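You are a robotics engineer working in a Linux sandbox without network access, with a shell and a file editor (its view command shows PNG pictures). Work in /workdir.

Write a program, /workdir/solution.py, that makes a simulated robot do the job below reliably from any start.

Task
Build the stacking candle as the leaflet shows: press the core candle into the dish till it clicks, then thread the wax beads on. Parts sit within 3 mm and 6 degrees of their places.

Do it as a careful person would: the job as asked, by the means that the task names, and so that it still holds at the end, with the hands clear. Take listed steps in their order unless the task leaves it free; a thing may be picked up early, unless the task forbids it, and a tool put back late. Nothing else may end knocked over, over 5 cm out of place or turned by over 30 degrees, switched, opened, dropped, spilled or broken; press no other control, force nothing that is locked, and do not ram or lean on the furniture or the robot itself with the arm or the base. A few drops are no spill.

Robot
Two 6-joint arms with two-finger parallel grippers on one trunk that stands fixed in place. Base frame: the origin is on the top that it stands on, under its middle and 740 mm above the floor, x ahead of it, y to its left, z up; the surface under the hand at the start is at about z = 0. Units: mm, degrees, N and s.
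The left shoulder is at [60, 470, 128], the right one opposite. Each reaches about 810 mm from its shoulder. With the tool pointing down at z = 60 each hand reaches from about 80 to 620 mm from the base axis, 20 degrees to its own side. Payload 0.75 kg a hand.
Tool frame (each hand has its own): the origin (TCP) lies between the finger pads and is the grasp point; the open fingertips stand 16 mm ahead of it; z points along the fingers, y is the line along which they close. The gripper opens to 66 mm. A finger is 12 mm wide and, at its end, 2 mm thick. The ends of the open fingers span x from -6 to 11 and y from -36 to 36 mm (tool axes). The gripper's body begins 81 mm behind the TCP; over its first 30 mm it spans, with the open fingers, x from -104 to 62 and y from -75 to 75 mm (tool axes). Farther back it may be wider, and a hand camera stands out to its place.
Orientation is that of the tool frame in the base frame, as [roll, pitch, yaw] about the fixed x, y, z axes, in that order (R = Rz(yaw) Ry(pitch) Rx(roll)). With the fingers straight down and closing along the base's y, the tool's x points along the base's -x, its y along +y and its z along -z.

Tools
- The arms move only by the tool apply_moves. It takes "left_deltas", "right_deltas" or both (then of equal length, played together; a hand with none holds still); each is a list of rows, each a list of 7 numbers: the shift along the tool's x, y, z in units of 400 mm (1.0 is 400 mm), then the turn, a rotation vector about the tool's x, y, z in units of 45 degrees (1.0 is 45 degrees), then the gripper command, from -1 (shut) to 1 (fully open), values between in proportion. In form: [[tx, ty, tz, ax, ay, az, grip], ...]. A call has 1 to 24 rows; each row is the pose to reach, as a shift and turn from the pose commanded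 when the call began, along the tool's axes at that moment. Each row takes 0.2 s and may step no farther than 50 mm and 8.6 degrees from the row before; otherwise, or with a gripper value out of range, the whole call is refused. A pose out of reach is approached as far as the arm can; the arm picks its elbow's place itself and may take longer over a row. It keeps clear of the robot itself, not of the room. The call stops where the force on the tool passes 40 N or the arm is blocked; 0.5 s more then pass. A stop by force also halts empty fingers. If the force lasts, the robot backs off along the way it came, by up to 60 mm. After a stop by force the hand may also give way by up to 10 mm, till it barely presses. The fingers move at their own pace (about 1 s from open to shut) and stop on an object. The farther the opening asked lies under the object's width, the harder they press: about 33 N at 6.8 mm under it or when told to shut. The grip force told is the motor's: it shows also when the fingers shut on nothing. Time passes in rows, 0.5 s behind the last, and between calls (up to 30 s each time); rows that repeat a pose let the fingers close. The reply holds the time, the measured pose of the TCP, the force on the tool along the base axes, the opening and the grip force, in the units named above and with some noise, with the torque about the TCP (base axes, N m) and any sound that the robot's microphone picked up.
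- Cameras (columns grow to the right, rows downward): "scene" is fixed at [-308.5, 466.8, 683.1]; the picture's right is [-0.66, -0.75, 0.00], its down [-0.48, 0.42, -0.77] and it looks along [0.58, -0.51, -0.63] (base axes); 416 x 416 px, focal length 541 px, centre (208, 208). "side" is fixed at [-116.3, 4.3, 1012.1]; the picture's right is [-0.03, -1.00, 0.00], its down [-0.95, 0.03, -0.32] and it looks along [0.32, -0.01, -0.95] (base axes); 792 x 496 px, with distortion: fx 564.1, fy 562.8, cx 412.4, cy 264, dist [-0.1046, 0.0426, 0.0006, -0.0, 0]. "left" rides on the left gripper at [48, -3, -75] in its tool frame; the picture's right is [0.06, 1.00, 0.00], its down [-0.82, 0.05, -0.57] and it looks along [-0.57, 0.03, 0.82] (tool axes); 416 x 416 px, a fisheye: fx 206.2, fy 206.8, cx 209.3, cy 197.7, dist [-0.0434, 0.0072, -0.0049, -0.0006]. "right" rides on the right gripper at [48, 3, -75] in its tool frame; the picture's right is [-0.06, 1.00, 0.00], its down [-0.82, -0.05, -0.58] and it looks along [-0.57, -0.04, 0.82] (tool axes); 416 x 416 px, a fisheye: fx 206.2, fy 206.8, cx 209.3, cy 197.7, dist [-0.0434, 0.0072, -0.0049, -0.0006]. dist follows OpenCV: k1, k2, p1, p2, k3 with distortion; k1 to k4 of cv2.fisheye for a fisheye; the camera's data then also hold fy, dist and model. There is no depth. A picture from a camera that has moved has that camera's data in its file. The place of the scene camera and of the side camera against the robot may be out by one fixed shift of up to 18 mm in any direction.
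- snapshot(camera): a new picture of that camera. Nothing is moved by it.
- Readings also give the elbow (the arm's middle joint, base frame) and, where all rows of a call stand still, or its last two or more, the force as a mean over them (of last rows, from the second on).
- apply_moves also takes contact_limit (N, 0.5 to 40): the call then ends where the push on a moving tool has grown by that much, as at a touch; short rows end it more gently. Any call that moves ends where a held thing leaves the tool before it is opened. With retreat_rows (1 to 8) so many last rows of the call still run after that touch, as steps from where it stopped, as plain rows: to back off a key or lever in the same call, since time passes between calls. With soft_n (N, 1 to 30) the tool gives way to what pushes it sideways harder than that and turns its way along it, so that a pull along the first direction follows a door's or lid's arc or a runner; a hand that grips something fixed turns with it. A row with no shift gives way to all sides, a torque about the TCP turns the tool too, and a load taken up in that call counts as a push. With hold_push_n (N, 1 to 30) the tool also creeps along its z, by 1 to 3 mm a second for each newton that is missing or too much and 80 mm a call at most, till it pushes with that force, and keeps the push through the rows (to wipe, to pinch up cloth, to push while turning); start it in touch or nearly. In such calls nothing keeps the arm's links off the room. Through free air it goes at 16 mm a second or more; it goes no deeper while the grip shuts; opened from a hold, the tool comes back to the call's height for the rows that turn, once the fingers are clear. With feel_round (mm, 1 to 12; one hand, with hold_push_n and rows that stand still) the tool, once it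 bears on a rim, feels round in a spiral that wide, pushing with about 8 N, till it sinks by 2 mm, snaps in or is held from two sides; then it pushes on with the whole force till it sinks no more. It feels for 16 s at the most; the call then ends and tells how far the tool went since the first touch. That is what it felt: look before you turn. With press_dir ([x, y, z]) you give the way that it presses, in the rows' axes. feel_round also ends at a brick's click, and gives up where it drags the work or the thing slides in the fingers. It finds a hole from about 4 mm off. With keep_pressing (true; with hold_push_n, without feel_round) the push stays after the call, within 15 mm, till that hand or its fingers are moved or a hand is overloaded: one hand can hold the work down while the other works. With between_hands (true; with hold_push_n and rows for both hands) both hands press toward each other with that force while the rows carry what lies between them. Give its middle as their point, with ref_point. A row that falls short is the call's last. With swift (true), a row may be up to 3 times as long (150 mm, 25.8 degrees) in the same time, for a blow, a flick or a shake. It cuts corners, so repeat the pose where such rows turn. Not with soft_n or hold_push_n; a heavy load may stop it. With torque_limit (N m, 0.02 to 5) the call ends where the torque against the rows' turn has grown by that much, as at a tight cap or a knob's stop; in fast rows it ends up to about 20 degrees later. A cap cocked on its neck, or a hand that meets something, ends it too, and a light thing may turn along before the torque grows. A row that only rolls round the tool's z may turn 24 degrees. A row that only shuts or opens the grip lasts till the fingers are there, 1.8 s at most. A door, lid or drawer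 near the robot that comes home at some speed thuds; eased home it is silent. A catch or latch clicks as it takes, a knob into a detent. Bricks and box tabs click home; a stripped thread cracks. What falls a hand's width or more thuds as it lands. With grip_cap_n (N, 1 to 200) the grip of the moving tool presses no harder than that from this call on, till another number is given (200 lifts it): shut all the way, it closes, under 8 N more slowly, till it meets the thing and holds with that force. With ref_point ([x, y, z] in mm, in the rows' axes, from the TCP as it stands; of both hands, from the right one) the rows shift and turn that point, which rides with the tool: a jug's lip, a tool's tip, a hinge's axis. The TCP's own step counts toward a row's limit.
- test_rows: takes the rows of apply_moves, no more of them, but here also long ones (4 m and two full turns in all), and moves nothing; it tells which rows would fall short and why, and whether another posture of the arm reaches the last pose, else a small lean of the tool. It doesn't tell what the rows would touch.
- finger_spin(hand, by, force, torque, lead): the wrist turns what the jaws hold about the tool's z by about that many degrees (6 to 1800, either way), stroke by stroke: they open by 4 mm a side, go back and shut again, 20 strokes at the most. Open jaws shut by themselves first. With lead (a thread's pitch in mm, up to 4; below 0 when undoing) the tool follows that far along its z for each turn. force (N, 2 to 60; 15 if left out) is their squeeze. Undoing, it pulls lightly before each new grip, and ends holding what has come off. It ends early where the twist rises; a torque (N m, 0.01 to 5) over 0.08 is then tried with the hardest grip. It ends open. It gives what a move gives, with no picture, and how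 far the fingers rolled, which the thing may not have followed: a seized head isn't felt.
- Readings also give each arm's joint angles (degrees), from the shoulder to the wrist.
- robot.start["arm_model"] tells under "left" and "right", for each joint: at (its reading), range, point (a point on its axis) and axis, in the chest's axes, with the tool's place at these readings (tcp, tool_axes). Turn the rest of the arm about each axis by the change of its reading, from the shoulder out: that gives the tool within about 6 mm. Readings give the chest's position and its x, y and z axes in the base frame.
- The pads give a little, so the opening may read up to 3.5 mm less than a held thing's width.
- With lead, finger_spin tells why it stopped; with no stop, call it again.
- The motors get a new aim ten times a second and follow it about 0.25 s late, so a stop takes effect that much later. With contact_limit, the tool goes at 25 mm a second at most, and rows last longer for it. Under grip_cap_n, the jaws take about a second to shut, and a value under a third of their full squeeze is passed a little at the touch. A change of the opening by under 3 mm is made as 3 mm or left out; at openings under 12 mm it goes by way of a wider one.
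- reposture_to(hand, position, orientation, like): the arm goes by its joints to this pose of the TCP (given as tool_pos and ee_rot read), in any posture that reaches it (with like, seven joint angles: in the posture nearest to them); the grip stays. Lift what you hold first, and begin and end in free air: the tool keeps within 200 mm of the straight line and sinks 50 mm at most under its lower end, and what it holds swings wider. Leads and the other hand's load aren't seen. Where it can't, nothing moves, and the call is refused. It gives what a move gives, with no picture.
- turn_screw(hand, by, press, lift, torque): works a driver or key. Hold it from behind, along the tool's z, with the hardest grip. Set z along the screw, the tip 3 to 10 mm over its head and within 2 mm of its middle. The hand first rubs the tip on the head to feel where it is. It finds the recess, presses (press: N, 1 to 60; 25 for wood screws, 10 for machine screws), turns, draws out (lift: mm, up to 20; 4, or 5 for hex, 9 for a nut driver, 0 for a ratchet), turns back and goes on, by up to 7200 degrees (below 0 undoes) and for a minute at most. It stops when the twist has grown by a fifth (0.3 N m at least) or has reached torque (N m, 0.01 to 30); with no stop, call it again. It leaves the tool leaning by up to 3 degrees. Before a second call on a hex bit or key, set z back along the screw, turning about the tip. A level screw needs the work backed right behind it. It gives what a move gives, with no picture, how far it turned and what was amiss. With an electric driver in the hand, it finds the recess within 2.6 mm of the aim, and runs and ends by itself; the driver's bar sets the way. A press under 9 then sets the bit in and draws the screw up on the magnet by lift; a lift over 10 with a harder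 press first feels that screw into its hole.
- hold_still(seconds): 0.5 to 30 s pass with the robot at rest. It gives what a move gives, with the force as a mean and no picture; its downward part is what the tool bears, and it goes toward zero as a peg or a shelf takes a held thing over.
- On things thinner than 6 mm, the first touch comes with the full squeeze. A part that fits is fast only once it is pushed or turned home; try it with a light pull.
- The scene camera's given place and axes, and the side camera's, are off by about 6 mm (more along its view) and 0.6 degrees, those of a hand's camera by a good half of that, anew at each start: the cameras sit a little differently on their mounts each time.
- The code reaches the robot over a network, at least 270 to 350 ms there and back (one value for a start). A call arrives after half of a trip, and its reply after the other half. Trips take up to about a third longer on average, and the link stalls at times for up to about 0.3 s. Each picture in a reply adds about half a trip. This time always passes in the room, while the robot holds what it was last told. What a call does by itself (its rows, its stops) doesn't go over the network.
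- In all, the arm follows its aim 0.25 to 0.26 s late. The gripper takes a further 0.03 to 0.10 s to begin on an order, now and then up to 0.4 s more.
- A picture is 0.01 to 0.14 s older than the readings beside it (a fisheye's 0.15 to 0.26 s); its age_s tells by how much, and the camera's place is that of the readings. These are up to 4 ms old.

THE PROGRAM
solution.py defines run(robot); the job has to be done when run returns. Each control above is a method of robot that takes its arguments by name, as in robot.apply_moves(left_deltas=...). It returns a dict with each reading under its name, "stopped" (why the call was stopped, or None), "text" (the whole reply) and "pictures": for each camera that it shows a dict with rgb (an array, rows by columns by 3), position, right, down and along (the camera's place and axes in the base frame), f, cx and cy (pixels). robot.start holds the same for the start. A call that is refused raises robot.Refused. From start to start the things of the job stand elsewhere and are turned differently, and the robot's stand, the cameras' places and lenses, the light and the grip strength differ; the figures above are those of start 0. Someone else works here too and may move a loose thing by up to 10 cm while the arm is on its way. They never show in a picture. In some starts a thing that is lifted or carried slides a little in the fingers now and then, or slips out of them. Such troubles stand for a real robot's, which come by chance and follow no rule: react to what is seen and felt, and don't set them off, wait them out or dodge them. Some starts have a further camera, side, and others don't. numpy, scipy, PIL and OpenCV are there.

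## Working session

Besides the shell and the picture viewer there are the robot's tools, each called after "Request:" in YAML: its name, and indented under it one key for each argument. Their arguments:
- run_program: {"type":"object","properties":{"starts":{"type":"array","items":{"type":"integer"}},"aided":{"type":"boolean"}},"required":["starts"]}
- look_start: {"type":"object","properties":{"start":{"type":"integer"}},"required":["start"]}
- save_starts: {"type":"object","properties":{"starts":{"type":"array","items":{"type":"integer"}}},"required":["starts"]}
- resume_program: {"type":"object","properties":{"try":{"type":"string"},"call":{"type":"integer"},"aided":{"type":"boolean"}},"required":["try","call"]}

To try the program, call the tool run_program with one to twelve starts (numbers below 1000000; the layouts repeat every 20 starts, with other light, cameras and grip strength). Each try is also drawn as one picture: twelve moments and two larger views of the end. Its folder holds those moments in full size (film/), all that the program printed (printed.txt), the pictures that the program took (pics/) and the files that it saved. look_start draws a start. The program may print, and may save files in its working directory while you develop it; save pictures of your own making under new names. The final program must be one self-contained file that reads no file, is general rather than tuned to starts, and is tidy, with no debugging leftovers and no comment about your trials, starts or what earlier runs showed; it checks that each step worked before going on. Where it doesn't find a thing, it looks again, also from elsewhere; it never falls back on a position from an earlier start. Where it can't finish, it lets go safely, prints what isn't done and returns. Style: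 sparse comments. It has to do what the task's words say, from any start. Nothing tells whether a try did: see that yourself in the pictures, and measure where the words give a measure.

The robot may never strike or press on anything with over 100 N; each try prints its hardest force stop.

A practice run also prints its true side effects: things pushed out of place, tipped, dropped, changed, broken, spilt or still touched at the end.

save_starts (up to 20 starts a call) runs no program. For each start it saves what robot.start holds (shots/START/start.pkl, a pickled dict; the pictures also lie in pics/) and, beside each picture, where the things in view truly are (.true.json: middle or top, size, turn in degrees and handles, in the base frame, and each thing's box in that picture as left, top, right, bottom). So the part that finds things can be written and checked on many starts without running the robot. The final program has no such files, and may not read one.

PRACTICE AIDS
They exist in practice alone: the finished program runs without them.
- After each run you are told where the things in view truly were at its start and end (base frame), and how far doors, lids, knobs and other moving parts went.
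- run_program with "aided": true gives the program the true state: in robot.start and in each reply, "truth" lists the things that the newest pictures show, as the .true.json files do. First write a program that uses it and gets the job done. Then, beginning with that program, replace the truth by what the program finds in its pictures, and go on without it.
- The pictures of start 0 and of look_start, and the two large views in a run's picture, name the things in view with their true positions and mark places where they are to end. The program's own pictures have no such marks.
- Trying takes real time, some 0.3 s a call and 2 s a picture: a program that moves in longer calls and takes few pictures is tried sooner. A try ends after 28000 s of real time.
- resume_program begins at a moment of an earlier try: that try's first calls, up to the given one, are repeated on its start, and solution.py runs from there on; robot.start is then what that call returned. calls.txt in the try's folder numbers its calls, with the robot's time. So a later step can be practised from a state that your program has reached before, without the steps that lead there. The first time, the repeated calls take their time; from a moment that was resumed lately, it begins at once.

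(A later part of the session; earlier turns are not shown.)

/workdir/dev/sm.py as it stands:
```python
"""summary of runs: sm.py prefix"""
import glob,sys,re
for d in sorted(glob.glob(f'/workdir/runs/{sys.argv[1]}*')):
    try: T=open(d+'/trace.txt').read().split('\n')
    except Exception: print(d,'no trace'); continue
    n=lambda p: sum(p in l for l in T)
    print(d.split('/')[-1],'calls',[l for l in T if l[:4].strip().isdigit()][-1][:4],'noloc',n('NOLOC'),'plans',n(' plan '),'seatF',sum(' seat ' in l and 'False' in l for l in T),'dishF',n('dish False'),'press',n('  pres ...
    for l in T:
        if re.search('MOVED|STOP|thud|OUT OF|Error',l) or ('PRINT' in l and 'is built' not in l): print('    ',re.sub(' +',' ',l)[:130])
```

Request:
run_program:
  starts: [101,102,104,106,107,108,109,110,111,112]
  aided: true

```text
start 101: the program ran to its end; ended at 234 s after 85 calls; force stops 0; side effects: none; picture: runs/018_start101/film.png
truly, at the start (base frame, mm): candle dish middle [300.0, -41.0, 26.0], turned -89.0 degrees; pink fluted bead middle [382.0, -304.0, 23.0], turned 34.0 degrees; yellow hexagon bead middle [209.0, 299.0, 10.0], turned -140.0 degrees; green ball bead middle [180.0, -171.0, 29.0], turned -106.0 degrees; white disc bead middle [318.0, 263.0, 8.0], turned -179.0 degrees; purple square bead middle [299.0, -218.0, 24.0], turned 107.0 degrees; orange disc bead middle [154.0, -29.0, 17.0], turned 47.0 degrees; blue cone bead middle [299.0, 153.0, 25.0], turned -24.0 degrees; core candle middle [368.0, 90.0, 113.0], turned -89.0 degrees; stacking candle work board middle [300.0, -41.0, 17.0], turned -89.0 degrees; stacking candle leaflet middle [569.0, 56.0, 133.0], turned -92.0 degrees; grooved post middle [348.0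, -395.0, 81.0], turned -90.0 degrees; grooved post middle [408.0, -395.0, 81.0], turned -90.0 degrees; grooved post middle [288.0, -395.0, 81.0], turned -90.0 degrees; grooved post middle [228.0, -395.0, 81.0], turned -90.0 degrees
truly, at the end (base frame, mm): candle dish middle [300.0, -41.0, 26.0], turned -89.0 degrees; pink fluted bead middle [382.0, -304.0, 23.0], turned 34.0 degrees; yellow hexagon bead middle [209.0, 299.0, 10.0], turned -140.0 degrees; green ball bead middle [180.0, -171.0, 29.0], turned -106.0 degrees; white disc bead middle [318.0, 263.0, 8.0], turned -179.0 degrees; purple square bead middle [299.0, -218.0, 24.0], turned 107.0 degrees; orange disc bead middle [154.0, -29.0, 17.0], turned 47.0 degrees; blue cone bead middle [299.0, 153.0, 25.0], turned -24.0 degrees; core candle middle [368.0, 90.0, 113.0], turned -89.0 degrees; grooved post middle [288.0, -395.0, 81.0], turned -90.0 degrees; grooved post middle [228.0, -395.0, 81.0], turned -90.0 degrees; grooved post middle [348.0, -395.0, 81.0], turned -90.0 degrees; grooved post middle [408.0, -395.0, 81.0], turned -90.0 degrees; beeswax candle middle [233.0, -480.0, 43.0], turned -90.0 degrees; lantern roof middle [368.0, -520.0, 40.0], turned -90.0 degrees; candle cup middle [233.0, -570.0, 24.0], turned -90.0 degrees
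83 Giving up: the orange disc bead is nowhere to be seen.
85 Not in place: core candle, pink fluted bead, yellow hexagon bead, green ball bead, white disc bead, purple square bead, orange disc bead, blue cone bead.
85 calls 86 cpu 13

start 102: the program ran to its end; ended at 651 s after 304 calls; force stops 0; side effects: none; picture: runs/018_start102/film.png
truly, at the start (base frame, mm): candle dish middle [355.0, -31.0, 26.0], turned -90.0 degrees; pink fluted bead middle [482.0, -313.0, 21.0], turned 103.0 degrees; yellow hexagon bead middle [432.0, 196.0, 21.0], turned 37.0 degrees; green ball bead middle [453.0, -141.0, 29.0], turned -71.0 degrees; white disc bead middle [197.0, 149.0, 14.0], turned -21.0 degrees; purple square bead middle [323.0, -221.0, 24.0], turned -161.0 degrees; orange disc bead middle [380.0, 292.0, 8.0], turned -56.0 degrees; blue cone bead middle [190.0, -198.0, 14.0], turned -18.0 degrees; core candle middle [425.0, 99.0, 113.0], turned -90.0 degrees; stacking candle work board middle [355.0, -31.0, 17.0], turned -90.0 degrees; stacking candle leaflet middle [630.0, -29.0, 133.0], turned -90.0 degrees; grooved post middle [338.0, -395.0, 81.0], turned -90.0 degrees; grooved post middle [398.0, -395.0, 81.0], turned -90.0 degrees; grooved post middle [278.0, -395.0, 81.0], turned -90.0 degrees; grooved post middle [458.0, -395.0, 81.0], turned -90.0 degrees
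truly, at the end (base frame, mm): candle dish middle [354.0, -31.0, 26.0], turned -90.0 degrees; pink fluted bead middle [355.0, -31.0, 53.0], turned -103.0 degrees; yellow hexagon bead middle [354.0, -31.0, 75.0], turned -88.0 degrees; green ball bead middle [353.0, -31.0, 102.0], turned -49.0 degrees; white disc bead middle [354.0, -31.0, 128.0], turned 80.0 degrees; purple square bead middle [355.0, -30.0, 149.0], turned 1.0 degrees; orange disc bead middle [354.0, -31.0, 170.0], turned 154.0 degrees; blue cone bead middle [355.0, -31.0, 192.0], turned 26.0 degrees; core candle middle [354.0, -31.0, 126.0], turned -127.0 degrees; grooved post middle [278.0, -395.0, 81.0], turned -90.0 degrees; grooved post middle [338.0, -395.0, 81.0], turned -90.0 degrees; grooved post middle [398.0, -395.0, 81.0], turned -90.0 degrees; grooved post middle [458.0, -395.0, 81.0], turned -90.0 degrees; beeswax candle middle [283.0, -480.0, 43.0], turned -90.0 degrees; candle cup middle [283.0, -570.0, 24.0], turned -90.0 degrees; lantern roof middle [418.0, -520.0, 40.0], turned -90.0 degrees
304 The stacking candle is built.
304 calls 305 cpu 20

start 104: the program ran to its end; ended at 615 s after 301 calls; force stops 0; side effects: none; picture: runs/018_start104/film.png
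truly, at the start (base frame, mm): candle dish middle [284.0, 12.0, 26.0], turned -84.0 degrees; pink fluted bead middle [275.0, -155.0, 23.0], turned 27.0 degrees; yellow hexagon bead middle [136.0, -199.0, 10.0], turned -72.0 degrees; green ball bead middle [395.0, -126.0, 29.0], turned -118.0 degrees; white disc bead middle [300.0, 258.0, 19.0], turned -74.0 degrees; purple square bead middle [285.0, -228.0, 24.0], turned 99.0 degrees; orange disc bead middle [149.0, 55.0, 19.0], turned -127.0 degrees; blue cone bead middle [177.0, -57.0, 25.0], turned -112.0 degrees; core candle middle [339.0, 149.0, 113.0], turned -84.0 degrees; stacking candle work board middle [284.0, 12.0, 17.0], turned -84.0 degrees; stacking candle leaflet middle [578.0, -15.0, 133.0], turned -89.0 degrees; grooved post middle [348.0, -395.0, 81.0], turned -90.0 degrees; grooved post middle [288.0, -395.0, 81.0], turned -90.0 degrees; grooved post middle [408.0, -395.0, 81.0], turned -90.0 degrees; grooved post middle [228.0, -395.0, 81.0], turned -90.0 degrees
truly, at the end (base frame, mm): candle dish middle [283.0, 12.0, 26.0], turned -84.0 degrees; pink fluted bead middle [284.0, 11.0, 53.0], turned 95.0 degrees; yellow hexagon bead middle [283.0, 12.0, 75.0], turned -25.0 degrees; green ball bead middle [283.0, 12.0, 102.0], turned -81.0 degrees; white disc bead middle [283.0, 11.0, 128.0], turned 145.0 degrees; purple square bead middle [284.0, 12.0, 149.0], turned -84.0 degrees; orange disc bead middle [284.0, 11.0, 170.0], turned -34.0 degrees; blue cone bead middle [283.0, 12.0, 192.0], turned -148.0 degrees; core candle middle [283.0, 12.0, 126.0], turned 146.0 degrees; grooved post middle [288.0, -395.0, 81.0], turned -90.0 degrees; grooved post middle [228.0, -395.0, 81.0],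 turned -90.0 degrees; grooved post middle [348.0, -395.0, 81.0], turned -90.0 degrees; grooved post middle [408.0, -395.0, 81.0], turned -90.0 degrees; beeswax candle middle [233.0, -480.0, 43.0], turned -90.0 degrees; lantern roof middle [368.0, -520.0, 40.0], turned -90.0 degrees; candle cup middle [233.0, -570.0, 24.0], turned -90.0 degrees
301 The stacking candle is built.
301 calls 302 cpu 21

start 106: the program ran to its end; ended at 854 s after 402 calls; force stops 0; side effects: none; picture: runs/018_start106/film.png
truly, at the start (base frame, mm): candle dish middle [273.0, 43.0, 26.0], turned -82.0 degrees; pink fluted bead middle [322.0, -155.0, 23.0], turned 103.0 degrees; yellow hexagon bead middle [256.0, 272.0, 21.0], turned -12.0 degrees; green ball bead middle [139.0, -170.0, 18.0], turned -97.0 degrees; white disc bead middle [338.0, 363.0, 8.0], turned 55.0 degrees; purple square bead middle [278.0, -249.0, 20.0], turned 28.0 degrees; orange disc bead middle [179.0, 292.0, 19.0], turned 77.0 degrees; blue cone bead middle [403.0, -40.0, 25.0], turned 84.0 degrees; core candle middle [325.0, 181.0, 113.0], turned -82.0 degrees; grooved post middle [408.0, -345.0, 81.0], turned -90.0 degrees; grooved post middle [348.0, -345.0, 81.0], turned -90.0 degrees; lantern roof middle [368.0, -470.0, 40.0], turned -90.0 degrees; grooved post middle [288.0, -345.0, 81.0], turned -90.0 degrees; beeswax candle middle [233.0, -430.0, 43.0], turned -90.0 degrees; grooved post middle [228.0, -345.0, 81.0], turned -90.0 degrees; candle cup middle [233.0, -520.0, 24.0], turned -90.0 degrees
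truly, at the end (base frame, mm): candle dish middle [272.0, 43.0, 26.0], turned -83.0 degrees; pink fluted bead middle [272.0, 43.0, 53.0], turned -137.0 degrees; yellow hexagon bead middle [273.0, 44.0, 75.0], turned -82.0 degrees; green ball bead middle [273.0, 42.0, 102.0], turned 117.0 degrees; white disc bead middle [273.0, 43.0, 128.0], turned -147.0 degrees; purple square bead middle [272.0, 42.0, 149.0], turned -173.0 degrees; orange disc bead middle [273.0, 43.0, 170.0], turned 1.0 degrees; blue cone bead middle [273.0, 42.0, 192.0], turned 122.0 degrees; core candle middle [272.0, 43.0, 126.0], turned -125.0 degrees; grooved post middle [348.0, -345.0, 81.0], turned -90.0 degrees; grooved post middle [288.0, -345.0, 81.0], turned -90.0 degrees; grooved post middle [408.0, -345.0, 81.0], turned -90.0 degrees; grooved post middle [228.0, -345.0, 81.0], turned -90.0 degrees; beeswax candle middle [233.0, -430.0, 43.0], turned -90.0 degrees; lantern roof middle [368.0, -470.0, 40.0], turned -90.0 degrees; candle cup middle [233.0, -520.0, 24.0], turned -90.0 degrees
179 Mishap: the white disc bead left the fingers.
402 The stacking candle is built.
402 calls 403 cpu 27

start 107: the program ran to its end; ended at 449 s after 215 calls; force stops 0; side effects: none; picture: runs/018_start107/film.png
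truly, at the start (base frame, mm): candle dish middle [238.0, -12.0, 26.0], turned -94.0 degrees; pink fluted bead middle [377.0, -296.0, 18.0], turned 126.0 degrees; yellow hexagon bead middle [104.0, 69.0, 21.0], turned -170.0 degrees; green ball bead middle [15.0, -187.0, 18.0], turned 28.0 degrees; white disc bead middle [302.0, 235.0, 19.0], turned -83.0 degrees; purple square bead middle [97.0, -72.0, 24.0], turned -29.0 degrees; orange disc bead middle [174.0, 158.0, 19.0], turned -144.0 degrees; blue cone bead middle [352.0, 68.0, 25.0], turned 72.0 degrees; core candle middle [317.0, 112.0, 113.0], turned -94.0 degrees; stacking candle work board middle [238.0, -12.0, 17.0], turned -94.0 degrees; stacking candle leaflet middle [551.0, -69.0, 133.0], turned -94.0 degrees; grooved post middle [288.0, -395.0, 81.0], turned -90.0 degrees; grooved post middle [348.0, -395.0, 81.0], turned -90.0 degrees; grooved post middle [228.0, -395.0, 81.0], turned -90.0 degrees; grooved post middle [408.0, -395.0, 81.0], turned -90.0 degrees
truly, at the end (base frame, mm): candle dish middle [237.0, -12.0, 26.0], turned -94.0 degrees; pink fluted bead middle [237.0, -12.0, 53.0], turned -165.0 degrees; yellow hexagon bead middle [238.0, -13.0, 75.0], turned -95.0 degrees; green ball bead middle [237.0, -11.0, 103.0], turned -44.0 degrees; white disc bead middle [237.0, -13.0, 128.0], turned 130.0 degrees; purple square bead middle [97.0, -72.0, 24.0], turned -29.0 degrees; orange disc bead middle [173.0, 158.0, 19.0], turned -144.0 degrees; blue cone bead middle [351.0, 68.0, 25.0], turned 72.0 degrees; core candle middle [237.0, -12.0, 126.0], turned 143.0 degrees; grooved post middle [348.0, -395.0, 81.0], turned -90.0 degrees; grooved post middle [288.0, -395.0, 81.0],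 turned -90.0 degrees; grooved post middle [408.0, -395.0, 81.0], turned -90.0 degrees; grooved post middle [228.0, -395.0, 81.0], turned -90.0 degrees; beeswax candle middle [233.0, -480.0, 43.0], turned -90.0 degrees; lantern roof middle [368.0, -520.0, 40.0], turned -90.0 degrees; candle cup middle [233.0, -570.0, 24.0], turned -90.0 degrees
213 Mishap: there is no way to take the purple square bead and put it in its place.
213 Mishap: there is no way to take the purple square bead and put it in its place.
213 Mishap: there is no way to take the purple square bead and put it in its place.
213 Mishap: there is no way to take the purple square bead and put it in its place.
213 Mishap: there is no way to take the purple square bead and put it in its place.
213 Mishap: there is no way to take the purple square bead and put it in its place.
213 Mishap: there is no way to take the purple square bead and put it in its place.
213 Mishap: there is no way to take the purple square bead and put it in its place.
213 Mishap: there is no way to take the purple square bead and put it in its place.
213 Giving up: the purple square bead could not be put in its place.
215 Not in place: purple square bead, orange disc bead, blue cone bead.
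215 calls 216 cpu 18

start 108: the program ran to its end; ended at 637 s after 303 calls; force stops 0; side effects: none; picture: runs/018_start108/film.png
truly, at the start (base frame, mm): candle dish middle [296.0, 41.0, 26.0], turned -93.0 degrees; pink fluted bead middle [310.0, -252.0, 19.0], turned -173.0 degrees; yellow hexagon bead middle [238.0, 343.0, 16.0], turned 93.0 degrees; green ball bead middle [268.0, -109.0, 29.0], turned -159.0 degrees; white disc bead middle [413.0, 63.0, 19.0], turned 165.0 degrees; purple square bead middle [231.0, -248.0, 19.0], turned -152.0 degrees; orange disc bead middle [341.0, 261.0, 19.0], turned 148.0 degrees; blue cone bead middle [418.0, -125.0, 25.0], turned -45.0 degrees; core candle middle [372.0, 168.0, 113.0], turned -93.0 degrees; stacking candle work board middle [296.0, 41.0, 17.0], turned -93.0 degrees; stacking candle leaflet middle [575.0, 7.0, 133.0], turned -88.0 degrees; grooved post middle [288.0, -345.0, 81.0], turned -90.0 degrees; grooved post middle [348.0, -345.0, 81.0], turned -90.0 degrees; grooved post middle [228.0, -345.0, 81.0], turned -90.0 degrees; grooved post middle [408.0, -345.0, 81.0], turned -90.0 degrees
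truly, at the end (base frame, mm): candle dish middle [296.0, 40.0, 26.0], turned -93.0 degrees; pink fluted bead middle [296.0, 39.0, 53.0], turned 16.0 degrees; yellow hexagon bead middle [296.0, 39.0, 75.0], turned -94.0 degrees; green ball bead middle [297.0, 40.0, 102.0], turned -62.0 degrees; white disc bead middle [296.0, 39.0, 128.0], turned 157.0 degrees; purple square bead middle [296.0, 39.0, 149.0], turned -2.0 degrees; orange disc bead middle [296.0, 39.0, 170.0], turned 102.0 degrees; blue cone bead middle [297.0, 40.0, 192.0], turned 19.0 degrees; core candle middle [296.0, 40.0, 126.0], turned -142.0 degrees; grooved post middle [348.0, -345.0, 81.0], turned -90.0 degrees; grooved post middle [288.0, -345.0, 81.0], turned -90.0 degrees; grooved post middle [408.0, -345.0, 81.0], turned -90.0 degrees; grooved post middle [228.0, -345.0, 81.0], turned -90.0 degrees; beeswax candle middle [233.0, -430.0, 43.0], turned -90.0 degrees; lantern roof middle [368.0, -470.0, 40.0], turned -90.0 degrees; candle cup middle [233.0, -520.0, 24.0], turned -90.0 degrees
303 The stacking candle is built.
303 calls 304 cpu 21

start 109: the program ran to its end; ended at 672 s after 316 calls; force stops 0; side effects: none; picture: runs/018_start109/film.png
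truly, at the start (base frame, mm): candle dish middle [261.0, -33.0, 26.0], turned -88.0 degrees; pink fluted bead middle [347.0, -227.0, 23.0], turned 133.0 degrees; yellow hexagon bead middle [105.0, 153.0, 18.0], turned -79.0 degrees; green ball bead middle [226.0, -208.0, 29.0], turned 127.0 degrees; white disc bead middle [239.0, 182.0, 19.0], turned 25.0 degrees; purple square bead middle [105.0, -211.0, 19.0], turned -59.0 degrees; orange disc bead middle [283.0, 71.0, 19.0], turned 97.0 degrees; blue cone bead middle [418.0, -318.0, 20.0], turned 54.0 degrees; core candle middle [327.0, 99.0, 113.0], turned -88.0 degrees; stacking candle work board middle [261.0, -33.0, 17.0], turned -88.0 degrees; stacking candle leaflet middle [565.0, 52.0, 133.0], turned -86.0 degrees; grooved post middle [288.0, -395.0, 81.0], turned -90.0 degrees; grooved post middle [228.0, -395.0, 81.0], turned -90.0 degrees; grooved post middle [348.0, -395.0, 81.0], turned -90.0 degrees; grooved post middle [408.0, -395.0, 81.0], turned -90.0 degrees
truly, at the end (base frame, mm): candle dish middle [261.0, -36.0, 26.0], turned -91.0 degrees; pink fluted bead middle [261.0, -36.0, 53.0], turned -163.0 degrees; yellow hexagon bead middle [261.0, -37.0, 75.0], turned 30.0 degrees; green ball bead middle [261.0, -36.0, 102.0], turned 174.0 degrees; white disc bead middle [261.0, -37.0, 128.0], turned -82.0 degrees; purple square bead middle [262.0, -37.0, 149.0], turned 89.0 degrees; orange disc bead middle [261.0, -37.0, 170.0], turned 67.0 degrees; blue cone bead middle [262.0, -37.0, 192.0], turned 119.0 degrees; core candle middle [261.0, -36.0, 126.0], turned 173.0 degrees; grooved post middle [348.0, -395.0, 81.0], turned -90.0 degrees; grooved post middle [288.0, -395.0, 81.0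], turned -90.0 degrees; grooved post middle [408.0, -395.0, 81.0], turned -90.0 degrees; grooved post middle [228.0, -395.0, 81.0], turned -90.0 degrees; beeswax candle middle [233.0, -480.0, 43.0], turned -90.0 degrees; lantern roof middle [368.0, -520.0, 40.0], turned -90.0 degrees; candle cup middle [233.0, -570.0, 24.0], turned -90.0 degrees
316 The stacking candle is built.
316 calls 317 cpu 22

start 110: the program ran to its end; ended at 846 s after 390 calls; force stops 0; side effects: none; picture: runs/018_start110/film.png
truly, at the start (base frame, mm): candle dish middle [272.0, 46.0, 26.0], turned -80.0 degrees; pink fluted bead middle [247.0, -115.0, 23.0], turned -52.0 degrees; yellow hexagon bead middle [235.0, 253.0, 21.0], turned -141.0 degrees; green ball bead middle [150.0, -59.0, 29.0], turned -140.0 degrees; white disc bead middle [156.0, 28.0, 19.0], turned 101.0 degrees; purple square bead middle [402.0, -62.0, 24.0], turned 157.0 degrees; orange disc bead middle [105.0, 318.0, 8.0], turned -141.0 degrees; blue cone bead middle [318.0, -73.0, 25.0], turned -55.0 degrees; core candle middle [317.0, 186.0, 113.0], turned -80.0 degrees; grooved post middle [408.0, -345.0, 81.0], turned -90.0 degrees; grooved post middle [348.0, -345.0, 81.0], turned -90.0 degrees; lantern roof middle [368.0, -470.0, 40.0], turned -90.0 degrees; grooved post middle [288.0, -345.0, 81.0], turned -90.0 degrees; beeswax candle middle [233.0, -430.0, 43.0], turned -90.0 degrees; grooved post middle [228.0, -345.0, 81.0], turned -90.0 degrees; candle cup middle [233.0, -520.0, 24.0], turned -90.0 degrees
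truly, at the end (base frame, mm): candle dish middle [272.0, 45.0, 26.0], turned -80.0 degrees; pink fluted bead middle [271.0, 45.0, 53.0], turned 43.0 degrees; yellow hexagon bead middle [271.0, 45.0, 75.0], turned 161.0 degrees; green ball bead middle [271.0, 45.0, 102.0], turned 122.0 degrees; white disc bead middle [272.0, 45.0, 128.0], turned 65.0 degrees; purple square bead middle [272.0, 46.0, 149.0], turned -79.0 degrees; orange disc bead middle [271.0, 45.0, 170.0], turned 143.0 degrees; blue cone bead middle [272.0, 46.0, 192.0], turned -93.0 degrees; core candle middle [272.0, 45.0, 126.0], turned -120.0 degrees; grooved post middle [288.0, -345.0, 81.0], turned -90.0 degrees; grooved post middle [348.0, -345.0, 81.0], turned -90.0 degrees; grooved post middle [228.0, -345.0, 81.0], turned -90.0 degrees; grooved post middle [408.0, -345.0, 81.0], turned -90.0 degrees; beeswax candle middle [233.0, -430.0, 43.0], turned -90.0 degrees; lantern roof middle [368.0, -470.0, 40.0], turned -90.0 degrees; candle cup middle [233.0, -520.0, 24.0], turned -90.0 degrees
247 Mishap: the orange disc bead left the fingers.
315 Mishap: the orange disc bead left the fingers.
390 The stacking candle is built.
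390 calls 391 cpu 28

start 111: the program ran to its end; ended at 599 s after 290 calls; force stops 0; side effects: none; picture: runs/018_start111/film.png
truly, at the start (base frame, mm): candle dish middle [303.0, 27.0, 26.0], turned -92.0 degrees; pink fluted bead middle [334.0, -176.0, 23.0], turned 48.0 degrees; yellow hexagon bead middle [438.0, 304.0, 19.0], turned 46.0 degrees; green ball bead middle [140.0, 39.0, 18.0], turned 163.0 degrees; white disc bead middle [341.0, 299.0, 19.0], turned 140.0 degrees; purple square bead middle [137.0, -213.0, 20.0], turned -71.0 degrees; orange disc bead middle [192.0, 290.0, 19.0], turned 116.0 degrees; blue cone bead middle [164.0, -150.0, 25.0], turned 167.0 degrees; core candle middle [379.0, 154.0, 113.0], turned -92.0 degrees; grooved post middle [408.0, -395.0, 81.0], turned -90.0 degrees; grooved post middle [348.0, -395.0, 81.0], turned -90.0 degrees; grooved post middle [288.0, -395.0, 81.0], turned -90.0 degrees; lantern roof middle [368.0, -520.0, 40.0], turned -90.0 degrees; grooved post middle [228.0, -395.0, 81.0], turned -90.0 degrees; beeswax candle middle [233.0, -480.0, 43.0], turned -90.0 degrees; candle cup middle [233.0, -570.0, 24.0], turned -90.0 degrees
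truly, at the end (base frame, mm): candle dish middle [303.0, 27.0, 26.0], turned -92.0 degrees; pink fluted bead middle [304.0, 28.0, 53.0], turned 121.0 degrees; yellow hexagon bead middle [303.0, 28.0, 75.0], turned -94.0 degrees; green ball bead middle [303.0, 27.0, 102.0], turned -149.0 degrees; white disc bead middle [303.0, 27.0, 128.0], turned -25.0 degrees; purple square bead middle [304.0, 28.0, 149.0], turned 178.0 degrees; orange disc bead middle [304.0, 27.0, 170.0], turned 50.0 degrees; blue cone bead middle [304.0, 27.0, 192.0], turned -125.0 degrees; core candle middle [303.0, 27.0, 126.0], turned -146.0 degrees; grooved post middle [288.0, -395.0, 81.0], turned -90.0 degrees; grooved post middle [348.0, -395.0, 81.0], turned -90.0 degrees; grooved post middle [228.0, -395.0, 81.0], turned -90.0 degrees; grooved post middle [408.0, -395.0, 81.0], turned -90.0 degrees; beeswax candle middle [233.0, -480.0, 43.0], turned -90.0 degrees; lantern roof middle [368.0, -520.0, 40.0], turned -90.0 degrees; candle cup middle [233.0, -570.0, 24.0], turned -90.0 degrees
290 The stacking candle is built.
290 calls 291 cpu 21

start 112: the program ran to its end; ended at 731 s after 337 calls; force stops 0; side effects: none; picture: runs/018_start112/film.png
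truly, at the start (base frame, mm): candle dish middle [274.0, -23.0, 26.0], turned -94.0 degrees; pink fluted bead middle [307.0, -153.0, 23.0], turned -100.0 degrees; yellow hexagon bead middle [159.0, 229.0, 21.0], turned 158.0 degrees; green ball bead middle [157.0, -149.0, 29.0], turned -68.0 degrees; white disc bead middle [241.0, 159.0, 19.0], turned 10.0 degrees; purple square bead middle [146.0, -266.0, 24.0], turned 143.0 degrees; orange disc bead middle [319.0, 274.0, 8.0], turned -113.0 degrees; blue cone bead middle [123.0, -42.0, 22.0], turned -82.0 degrees; core candle middle [353.0, 102.0, 113.0], turned -94.0 degrees; grooved post middle [408.0, -395.0, 81.0], turned -90.0 degrees; grooved post middle [348.0, -395.0, 81.0], turned -90.0 degrees; grooved post middle [288.0, -395.0, 81.0], turned -90.0 degrees; lantern roof middle [368.0, -520.0, 40.0], turned -90.0 degrees; grooved post middle [228.0, -395.0, 81.0], turned -90.0 degrees; beeswax candle middle [233.0, -480.0, 43.0], turned -90.0 degrees; candle cup middle [233.0, -570.0, 24.0], turned -90.0 degrees
truly, at the end (base frame, mm): candle dish middle [273.0, -23.0, 26.0], turned -94.0 degrees; pink fluted bead middle [273.0, -23.0, 53.0], turned -165.0 degrees; yellow hexagon bead middle [272.0, -23.0, 75.0], turned 85.0 degrees; green ball bead middle [273.0, -23.0, 102.0], turned 150.0 degrees; white disc bead middle [273.0, -23.0, 128.0], turned -113.0 degrees; purple square bead middle [273.0, -22.0, 149.0], turned -94.0 degrees; orange disc bead middle [273.0, -22.0, 170.0], turned 127.0 degrees; blue cone bead middle [273.0, -23.0, 192.0], turned 142.0 degrees; core candle middle [273.0, -23.0, 126.0], turned -137.0 degrees; grooved post middle [348.0, -395.0, 81.0], turned -90.0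 degrees; grooved post middle [288.0, -395.0, 81.0], turned -90.0 degrees; grooved post middle [408.0, -395.0, 81.0], turned -90.0 degrees; grooved post middle [228.0, -395.0, 81.0], turned -90.0 degrees; beeswax candle middle [233.0, -480.0, 43.0], turned -90.0 degrees; lantern roof middle [368.0, -520.0, 40.0], turned -90.0 degrees; candle cup middle [233.0, -570.0, 24.0], turned -90.0 degrees
89 Mishap: the pink fluted bead left the fingers.
337 The stacking candle is built.
337 calls 338 cpu 24
```

```bash
cd /workdir; ls; ls dev src; wc -l src/*.py; python dev/sm.py 018 2>&1 | tail -120
```

```text
__pycache__
dev
mk.sh
pics
runs
shots
solution.py
src
start0
dev:
__pycache__
colstat.py
ex.py
exp_base.py
kin.py
lag.py
lag2.py
lag3.py
lib.py
sm.py
sub.py
t1.py
t10.py
t11.py
t12.py
t13.py
t14.py
t15.py
t16.py
t17.py
t18.py
t19.py
t2.py
t20.py
t21.py
t22.py
t23.py
t24.py
t3.py
t4.py
t5.py
t6.py
t7.py
t8.py
t9.py
tr.sh
trk0.py
util.py
v.py
vb.py
vz.py

src:
a_base.py
b_view.py
c_parts.py
d_arm.py
e_scene.py
f_motion.py
g_plan.py
h_job.py
z_dev.py
  130 src/a_base.py
  226 src/b_view.py
  165 src/c_parts.py
  141 src/d_arm.py
  187 src/e_scene.py
  172 src/f_motion.py
   91 src/g_plan.py
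  313 src/h_job.py
   81 src/z_dev.py
 1506 total
018_start101 calls   85 noloc 5 plans 0 seatF 0 dishF 0 press 0 minheld 0 minseat 0
      83 PRINT Giving up: the orange disc bead is nowhere to be seen.
      85 PRINT Not in place: core candle, pink fluted bead, yellow hexagon bead, green ball bead, white disc bead, purple square bead, 
018_start102 calls  304 noloc 14 plans 16 seatF 0 dishF 0 press 8 minheld 0.61 minseat 0.56
018_start104 calls  301 noloc 17 plans 16 seatF 0 dishF 0 press 6 minheld 0.66 minseat 0.56
018_start106 calls  402 noloc 20 plans 24 seatF 3 dishF 0 press 7 minheld 0.46 minseat 0.55
      179 STOP stopped in row 8 (left hand): the held thing left the tool; the commanded pose is now the measured one
      179 PRINT Mishap: the white disc bead left the fingers.
018_start107 calls  215 noloc 22 plans 11 seatF 0 dishF 0 press 6 minheld 0.54 minseat 0.41
      86 MOVED pink [377.0, -296.0, 18.0] [426.0, -318.0, 12.0] 0
      213 PRINT Mishap: there is no way to take the purple square bead and put it in its place.
      213 PRINT Mishap: there is no way to take the purple square bead and put it in its place.
      213 PRINT Mishap: there is no way to take the purple square bead and put it in its place.
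      213 PRINT Mishap: there is no way to take the purple square bead and put it in its place.
      213 PRINT Mishap: there is no way to take the purple square bead and put it in its place.
      213 PRINT Mishap: there is no way to take the purple square bead and put it in its place.
      213 PRINT Mishap: there is no way to take the purple square bead and put it in its place.
      213 PRINT Mishap: there is no way to take the purple square bead and put it in its place.
      213 PRINT Mishap: there is no way to take the purple square bead and put it in its place.
      213 PRINT Giving up: the purple square bead could not be put in its place.
      215 PRINT Not in place: purple square bead, orange disc bead, blue cone bead.
018_start108 calls  303 noloc 21 plans 16 seatF 0 dishF 0 press 6 minheld 0.71 minseat 0.4
018_start109 calls  316 noloc 17 plans 16 seatF 0 dishF 0 press 6 minheld 0.62 minseat 0.57
      264 MOVED orange [283.0, 71.0, 19.0] [284.0, 75.0, 19.0] 0
018_start110 calls  390 noloc 16 plans 21 seatF 6 dishF 3 press 5 minheld 0.55 minseat 0.56
      100 MOVED yellow [235.0, 253.0, 21.0] [161.0, 243.0, 21.0] 0
      247 STOP stopped in row 7 (left hand): the held thing left the tool; the commanded pose is now the measured one
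      247 PRINT Mishap: the orange disc bead left the fingers.
      315 STOP stopped in row 5 (left hand): the held thing left the tool; the commanded pose is now the measured one
      315 HEARD thud
      315 PRINT Mishap: the orange disc bead left the fingers.
018_start111 calls  290 noloc 17 plans 16 seatF 0 dishF 0 press 5 minheld 0.55 minseat 0.58
018_start112 calls  337 noloc 8 plans 18 seatF 3 dishF 0 press 7 minheld 0.59 minseat 0.5
      89 STOP stopped in row 9 (right hand): the held thing left the tool; the commanded pose is now the measured one
      89 HEARD thud
      89 PRINT Mishap: the pink fluted bead left the fingers.
```

```bash
cd /workdir; cat src/a_base.py src/b_view.py
```

```text
"""Builds the stacking candle: presses the core into the dish, then threads the seven beads on.

All places are measured with the hand cameras against the work board. Units: mm, degrees, N.
"""
from contextlib import suppress

import cv2
import numpy as np
from scipy import ndimage
from scipy.optimize import least_squares
from scipy.sparse.csgraph import dijkstra
from scipy.spatial.transform import Rotation


class Trouble(Exception):
    """A step that did not work."""


# ---------------------------------------------------------------- geometry

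UP = np.array([0.0, 0.0, 1.0])
FLIP = np.diag([-1.0, 1.0, -1.0])


def norm(v):
    return np.linalg.norm(v, axis=-1)


def unit(v):
    return v / (norm(v)[..., None] + 1e-12)


def rot(vector):
    return Rotation.from_rotvec(vector, degrees=True).as_matrix()


def rotvec(R):
    return Rotation.from_matrix(R).as_rotvec(degrees=True)


def inv(R):
    return np.swapaxes(R, -1, -2)


def spin(axis, angle):
    c, s = np.cos(np.radians(angle)), np.sin(np.radians(angle))
    i, j = (axis + 1) % 3, (axis + 2) % 3
    R = np.zeros(np.shape(angle) + (3, 3))
    R[..., axis, axis], R[..., i, i], R[..., j, j], R[..., j, i], R[..., i, j] = 1, c, c, s, -s
    return R


def aim(azimuth, tilt):
    """Tool orientation with the fingers raised by tilt from straight down toward azimuth."""
    return spin(2, azimuth) @ spin(1, -np.asarray(tilt)) @ FLIP


def heading(v):
    return np.degrees(np.arctan2(v[..., 1], v[..., 0]))


def angle(a, b):
    return np.degrees(np.arccos(np.clip((unit(a) * unit(b)).sum(-1), -1, 1)))


def swing(a, b):
    """The least rotation that takes direction a to direction b."""
    return rot(unit(np.cross(a, b) + [1e-9, 0, 0]) * angle(a, b)[..., None])


def circle(n):
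    t = np.arange(n) * 2 * np.pi / n
    return np.c_[np.cos(t), np.sin(t), 0 * t]


def grid(*axes):
    return np.stack(np.meshgrid(*axes, indexing='ij'), -1).astype(float)


def outside(*excess):
    """Signed distance from a box or cylinder, given the excess over each of its half sizes."""
    excess = np.array(excess)
    return np.sqrt((excess.clip(0) ** 2).sum(0)) + excess.max(0).clip(None, 0)


# ---------------------------------------------------------------- the robot's build

UPPER, FORE, HAND, BEND = 305.86, 300.0, 199.74, 11.227
FLANGE = np.array([[0.0, 0, 1], [0, 1, 0], [-1, 0, 0]])
LIMITS = np.array([[-150, 150], [-60, 66], [20, 165], [-115, 115], [14, 118], [-165, 165.0]])
OPEN = 66.0
# Cuts through a finger: z, least and most x, inner and outer distance from its pad.
FINGER = np.array([[16, -2, 9, 0, 2], [8, -4, 10.5, 0, 5], [-2, -7, 12, 0, 9], [-13, -11, 14, 1.5, 13],
                   [-25, -15, 17, 3, 18], [-36, -19, 19, 4, 22], [-46, -22, 25, 5, 27], [-62, -25, 21, 6, 30]])
BODY = np.vstack([
    np.c_[grid([-10, 10], np.linspace(-62, 62, 7), [-86]).reshape(-1, 3), np.full(14, 17)],
    [[0, 0, -110, 38], [0, 24, -112, 30], [0, -24, -112, 30], [0, 0, -150, 34], [0, 0, -200, 38],
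     [50, 0, -84, 17], [35, 0, -92, 16], [-50, 0, -128, 24]],
    np.c_[grid([-74, -92], [-10, 10], [-108, -124]).reshape(-1, 3), np.full(8, 14)]])


def finger_cuts(opening):
    """Corners of the cuts through both fingers, in the tool frame: (2, cuts, 4, 3)."""
    z, x0, x1, y0, y1 = FINGER.T
    one = np.stack([np.c_[x, y + opening / 2, z] for x, y in ((x0, y0), (x1, y0), (x1, y1), (x0, y1))], 1)
    return np.array([one, one * [1, -1, 1]])


def forward(q, upper=UPPER, fore=FORE):
    """Tool place, tool axes and elbow place from the shoulder."""
    q = np.moveaxis(q, -1, 0)
    waist = spin(2, q[0])
    elbow = (waist @ spin(1, q[1] + BEND))[..., 2] * upper
    B = waist @ spin(1, q[1] + q[2] - 90)
    R = B @ spin(0, q[3]) @ spin(1, q[4]) @ spin(0, q[5]) @ FLANGE
    return elbow + B[..., 0] * fore + R[..., 2] * HAND, R, elbow


def inverse(p, R, upper=UPPER, fore=FORE):
    """Joint angles for a tool pose; the arm comes out stretched where it is out of reach."""
    w = p - R[..., 2] * HAND
    d = norm(w)
    slope = 90 - angle(w, UP)
    a, b = (np.degrees(np.arccos(np.clip((m * m + d * d - n * n) / (2 * m * d), -1, 1)))
            for m, n in ((upper, fore), (fore, upper)))
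    waist, shoulder, elbow = heading(w), 90 - slope - a - BEND, a + b + BEND
    M = inv(spin(2, waist) @ spin(1, shoulder + elbow - 90)) @ R @ FLANGE.T
    wrist = np.degrees([np.arctan2(M[..., 1, 0], -M[..., 2, 0]), np.arccos(M[..., 0, 0].clip(-1, 1)),
                        np.arctan2(M[..., 0, 1], M[..., 0, 2])])
    return np.stack([waist, shoulder, elbow, *wrist], -1)


# ---------------------------------------------------------------- pictures

def chroma(rgb):
    """Red and blue against green, as logarithms; these hardly change with shade."""
    a = np.log(rgb + 8)
    return a[..., [0, 2]] - a[..., [1]]


def ramp(x, low, high):
    return np.clip((x - low) / (high - low), 0, 1)


class View:
    """A hand camera's picture with the camera's pose (p, R) and the hand's pose in that camera's frame."""

    def __init__(self, picture, tool_p, tool_R, mount, opening):
        self.raw = self.rgb = picture['rgb'].astype(np.float32)
        self.focal = np.array([picture['f'], picture['fy']])
        self.centre = np.array([picture['cx'], picture['cy']])
        self.lens = np.r_[picture['dist'][::-1], 1]
        self.p, self.R, self.mount, self.board = tool_p, tool_R, mount, None
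        height, width = self.raw.shape[:2]
        pixels = grid(range(height), range(width))[..., ::-1]
        past_palm = self.rays(pixels) @ self.R @ [0.14, 0, 1] > 0
        self.clear = (past_palm & (norm(pixels - [width / 2, height / 2]) < width / 2 - 5)).astype(np.uint8)
        for finger in self.project(self.p + finger_cuts(opening) @ self.R.T):
            for cut in range(len(FINGER) - 1):
                self.hide(finger[cut:cut + 2].reshape(-1, 2))

    def hide(self, uv):
        cv2.fillConvexPoly(self.clear, cv2.convexHull(uv.round().astype(np.int32)), 0)

    def balance(self, gain):
        """Takes out the camera's colour cast; what is blown out stays so."""
        self.rgb = (self.raw * (gain + (1 - gain) * ramp(self.raw, 215, 253))).clip(0, 255).astype(np.float32)

    @property
    def eye(self):
        return self.p + self.R @ self.mount[0]

    def project(self, X):
        Y = (X - self.eye) @ (self.R @ self.mount[1])
        t = np.arctan2(norm(Y[..., :2]), Y[..., 2]).clip(0, 1.45)[..., None]
        return unit(Y[..., :2]) * t * np.polyval(self.lens, t * t) * self.focal + self.centre

    def rays(self, uv):
        x = (uv - self.centre) / self.focal
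        t = d = norm(x)[..., None]
        for _ in range(4):
            t = d / np.polyval(self.lens, t * t)
        return np.concatenate([unit(x) * np.sin(t), np.cos(t)], -1) @ (self.R @ self.mount[1]).T

    def sample(self, uv):
        """Colours at these pixels, and whether they are in clear view."""
        flat = uv.reshape(len(uv), -1, 2).astype(np.float32)
        return (cv2.remap(self.rgb, flat, None, cv2.INTER_LINEAR).reshape(uv.shape[:-1] + (3,)),
                cv2.remap(self.clear, flat, None, cv2.INTER_NEAREST).reshape(uv.shape[:-1]) > 0)

    def shows(self, X):
        return self.sample(self.project(X)[None, None])[1].item()

    def rim(self, X, along, outward):
        """Points of a sharp edge with their outward normals in the picture."""
        uv = self.project(X)
        normal = unit(self.project(X + along * 0.1) - uv)[:, ::-1] * [1, -1]
        return X, normal * np.sign(((self.project(X + outward * 0.1) - uv) * normal).sum(1))[:, None]

    def silhouette(self, corners):
        """Points of a small convex body's outline with their outward normals in the picture."""
        uv = self.project(corners)
        order = cv2.convexHull(uv.astype(np.float32), returnPoints=False).ravel()
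        a, b = order, np.roll(order, -1)
        length = norm(uv[b] - uv[a])
        ends = np.cumsum(length)
        count = int(np.clip(ends[-1] / 3, 8, 60))
        at = (np.arange(count) + 0.5) / count * ends[-1]
        k = np.searchsorted(ends, at)
        X = corners[b[k]] + (corners[a[k]] - corners[b[k]]) * ((ends[k] - at) / length[k])[:, None]
        return X, unit(uv[b[k]] - uv[a[k]])[:, ::-1] * [1, -1]


def ending(likeness):
    """The contrast of an edge at which a colour ends, from the colours inside and outside."""
    return lambda inner, outer: likeness(inner) - likeness(outer)


def darker(inner, outer):
    return 2 * np.log((outer.mean(-1) + 8) / (inner.mean(-1) + 8))


def any_step(inner, outer):
    step = norm(np.log((outer + 20) / (inner + 20)))
    return 0.75 * step / (step + 0.12)


def find_edges(view, X, normal, contrast, reach):
    """Seeks an edge along each normal: pixel offset, clarity, and whether X is in view."""
    s = np.arange(-reach - 3, reach + 3.1, 0.5)
    rgb, clear = view.sample(view.project(X)[:, None] + normal[:, None] * s[:, None])
    smooth = ndimage.uniform_filter1d(rgb, 3, axis=1)
    clear = ndimage.minimum_filter1d(clear, 9, axis=1)[:, 6:-6]
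    if view.board:
        clear &= ~view.board.hides(X, view.eye)[:, None]
    fall = contrast(smooth[:, 3:-9], smooth[:, 9:-3]) * clear
    best = np.argmax(fall * (1 - 0.3 * np.abs(s[6:-6]) / reach), 1)
    rows = np.arange(len(X))
    near = rgb[rows[:, None], best[:, None] + np.arange(1, 12)]
    inner, outer = near[:, :2].mean(1, keepdims=True), near[:, -2:].mean(1, keepdims=True)
    share = ((near - outer) * (inner - outer)).sum(-1) / (norm(inner - outer) ** 2 + 1)
    offset = s[best + 6] + (share.clip(0, 1).sum(1) - 5.5) / 2
    return offset, ramp(fall[rows, best], 0.15, 0.5), clear[:, clear.shape[1] // 2]


def fit(views, thing, spread, reaches, mover=None, swell=0.25):
    """Shifts and turns the thing, or the one view given as mover, till the outlines lie on the edges seen.

    Spread holds the doubt of the pose beforehand; a seventh unknown takes up the swelling of outlines by blur.
    Returns the share of the visible outline that is matched, the points matched and the information gained.
    """
    mover, sign = (thing, 1) if mover is None else (mover, -1)
    p0, R0 = mover.p, mover.R
    prior = np.diag(np.full(7, swell ** -2))
    prior[:6, :6] = np.linalg.inv(spread) if np.ndim(spread) == 2 else np.diag(np.array(spread, float) ** -2)
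    for reach in reaches:
        rows = []
        for view in views:
            for X, normal, contrast in thing.outlines(view):
                steps = view.project(X[:, None] + 0.01 * np.eye(3)) - view.project(X)[:, None]
                slope = sign * 100 * (steps * normal[:, None]).sum(-1)
                rows.append((np.c_[slope, np.radians(np.cross(X - mover.p, slope)), np.ones(len(X))],
                             *find_edges(view, X, normal, contrast, reach)))
        J, offset, clarity, visible = (np.concatenate(r) for r in zip(*rows))
        moved, step = np.r_[mover.p - p0, rotvec(mover.R @ R0.T), 0], np.zeros(7)
        for scale in np.geomspace(reach * 0.7, max(reach / 8, 0.9), 7):
            weight = clarity / (1 + ((offset - J @ step) / scale) ** 2) ** 2 / max(scale, 1.2) ** 2
            gained = J.T @ (J * weight[:, None])
            step = np.linalg.solve(gained + prior, J.T @ (weight * offset) - prior @ moved)
        mover.p, mover.R = mover.p + step[:3], rot(step[3:6]) @ mover.R
    matched = (clarity * visible / (1 + (offset - J @ step) ** 4)).sum()
    gained = gained[:6, :6] - np.outer(gained[6, :6], gained[6, :6]) / (gained + prior)[6, 6]
    return matched / max(visible.sum(), 10), matched, gained


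class Fingertips:
    """The black tips of the open fingers, which show how the camera sits on the hand."""

    def __init__(self, view):
        self.p, self.R = view.p, view.R

    def likeness(self, rgb):
        return ramp(np.log(rgb.max(-1) + 8), 5.1, 4.0)

    def outlines(self, view):
        t = np.linspace(0.15, 0.9, 8)[:, None]
        for side in (1, -1):
            top, low = np.array([9, 33, 16]), np.array([-1.4, 33, 16])
            for a, b, outward in ((top, low, [0, -1, 0]), (top + [0, 0.5, 0], top + [3.2, 9, -18], [1, 0, 0]),
                                  (low, low + [-6, 1.6, -18], [0, -1, 0])):
                X, along, outward = ((v * np.array([1, side, 1])) @ self.R.T for v in (a + (b - a) * t, b - a, outward))
                yield *view.rim(self.p + X, along, outward), ending(self.likeness)


class Board:
    """The work board: it fixes the frame that everything is measured in."""
    HALF, TOP, TINT = np.array([140.0, 275.0]), 11.0, np.array([-0.03, -0.15])

    def __init__(self, x, y, yaw):
        self.p, self.R = np.array([x, y, self.TOP]), spin(2, yaw)

    def border(self):
        X, outward = [], []
        for k, sign in ((0, 1), (0, -1), (1, 1), (1, -1)):
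            t = np.arange(6 - self.HALF[1 - k], self.HALF[1 - k] - 5, 7)
            X.append(np.eye(3)[k] * sign * self.HALF[k] + np.eye(3)[1 - k] * t[:, None])
            outward.append(np.tile(np.eye(3)[k] * sign, (len(t), 1)))
        return self.p + np.vstack(X) @ self.R.T, np.vstack(outward) @ self.R.T

    def likeness(self, rgb):
        lit = ramp(rgb.max(-1), 25, 45) * ramp(rgb.max(-1), 253, 235)
        return ramp(norm((chroma(rgb) - self.TINT) * [1, 0.6]), 0.19, 0.05) * lit

    def outlines(self, view):
        X, outward = self.border()
        yield *view.rim(X, np.cross(UP, outward), outward), ending(self.likeness)

    def beyond(self, X):
        """How far points lie outside the board's outline, seen from above."""
        return outside(*np.moveaxis(np.abs((X - self.p) @ self.R)[..., :2] - self.HALF, -1, 0))

    def distance(self, X):
        return np.minimum(X[..., 2], outside(self.beyond(X), X[..., 2] - self.TOP))

    def hides(self, X, eye):
        rise = (self.TOP - X[:, 2:]) / (eye[2] - X[:, 2:])
        return (rise[:, 0] > 1e-6) & (self.beyond(X + (eye - X) * rise) < 2.5)

    def gain(self, view):
        """The white balance that gives the board its true tint in this view."""
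        X = self.p + grid(range(-120, 121, 12), range(-252, 253, 12), [0]).reshape(-1, 3) @ self.R.T
        rgb, clear = view.sample(view.project(X))
        rgb = rgb[clear & (rgb.max(1) > 50) & (rgb.max(1) < 240)]
        if len(rgb) < 100:
            return None
        red, blue = np.exp(1.06 * (self.TINT - np.median(chroma(rgb), 0)))
        return np.array([red, 1, blue])

    @classmethod
    def seek(cls, view):
        """The board as it appears in one view: green inside its outline and wood outside."""
        cell, low = 4, np.array([-100, -560])
        rgb, clear = view.sample(view.project(grid(range(low[0], 720, cell), range(low[1], 560, cell), [cls.TOP])[:, :, 0]))
        clear = (clear & (rgb.max(-1) > 40)).astype(np.float32)
        warmth = chroma(rgb) @ [1, -0.3] + 0.15 * ramp(rgb.max(-1), 235, 253)
        warmth = np.clip(warmth - np.median(warmth[clear > 0]), -0.3, 0.3) * clear
        known = ndimage.gaussian_filter(clear, 2.5)
        warmth = np.where(known > 0.5, ndimage.gaussian_filter(warmth, 2.5) / (known + 1e-6), np.nan)
        places, best = grid(range(160, 440, 8), range(-150, 150, 8)).reshape(-1, 1, 2), (0, None)
        for yaw in range(-24, 25, 2):
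            X, outward = cls(0, 0, yaw).border()
            inner, outer = (warmth[tuple(((places + (X + d * outward)[::2, :2] - low) / cell).astype(int).T)] for d in (-20, 20))
            score = np.nansum(np.minimum(outer - inner, 0.2) - 0.04, 0)
            if score.max() > best[0]:
                best = score.max(), cls(*places[score.argmax(), 0], yaw)
        return best[1] if best[0] > 2 else None
```

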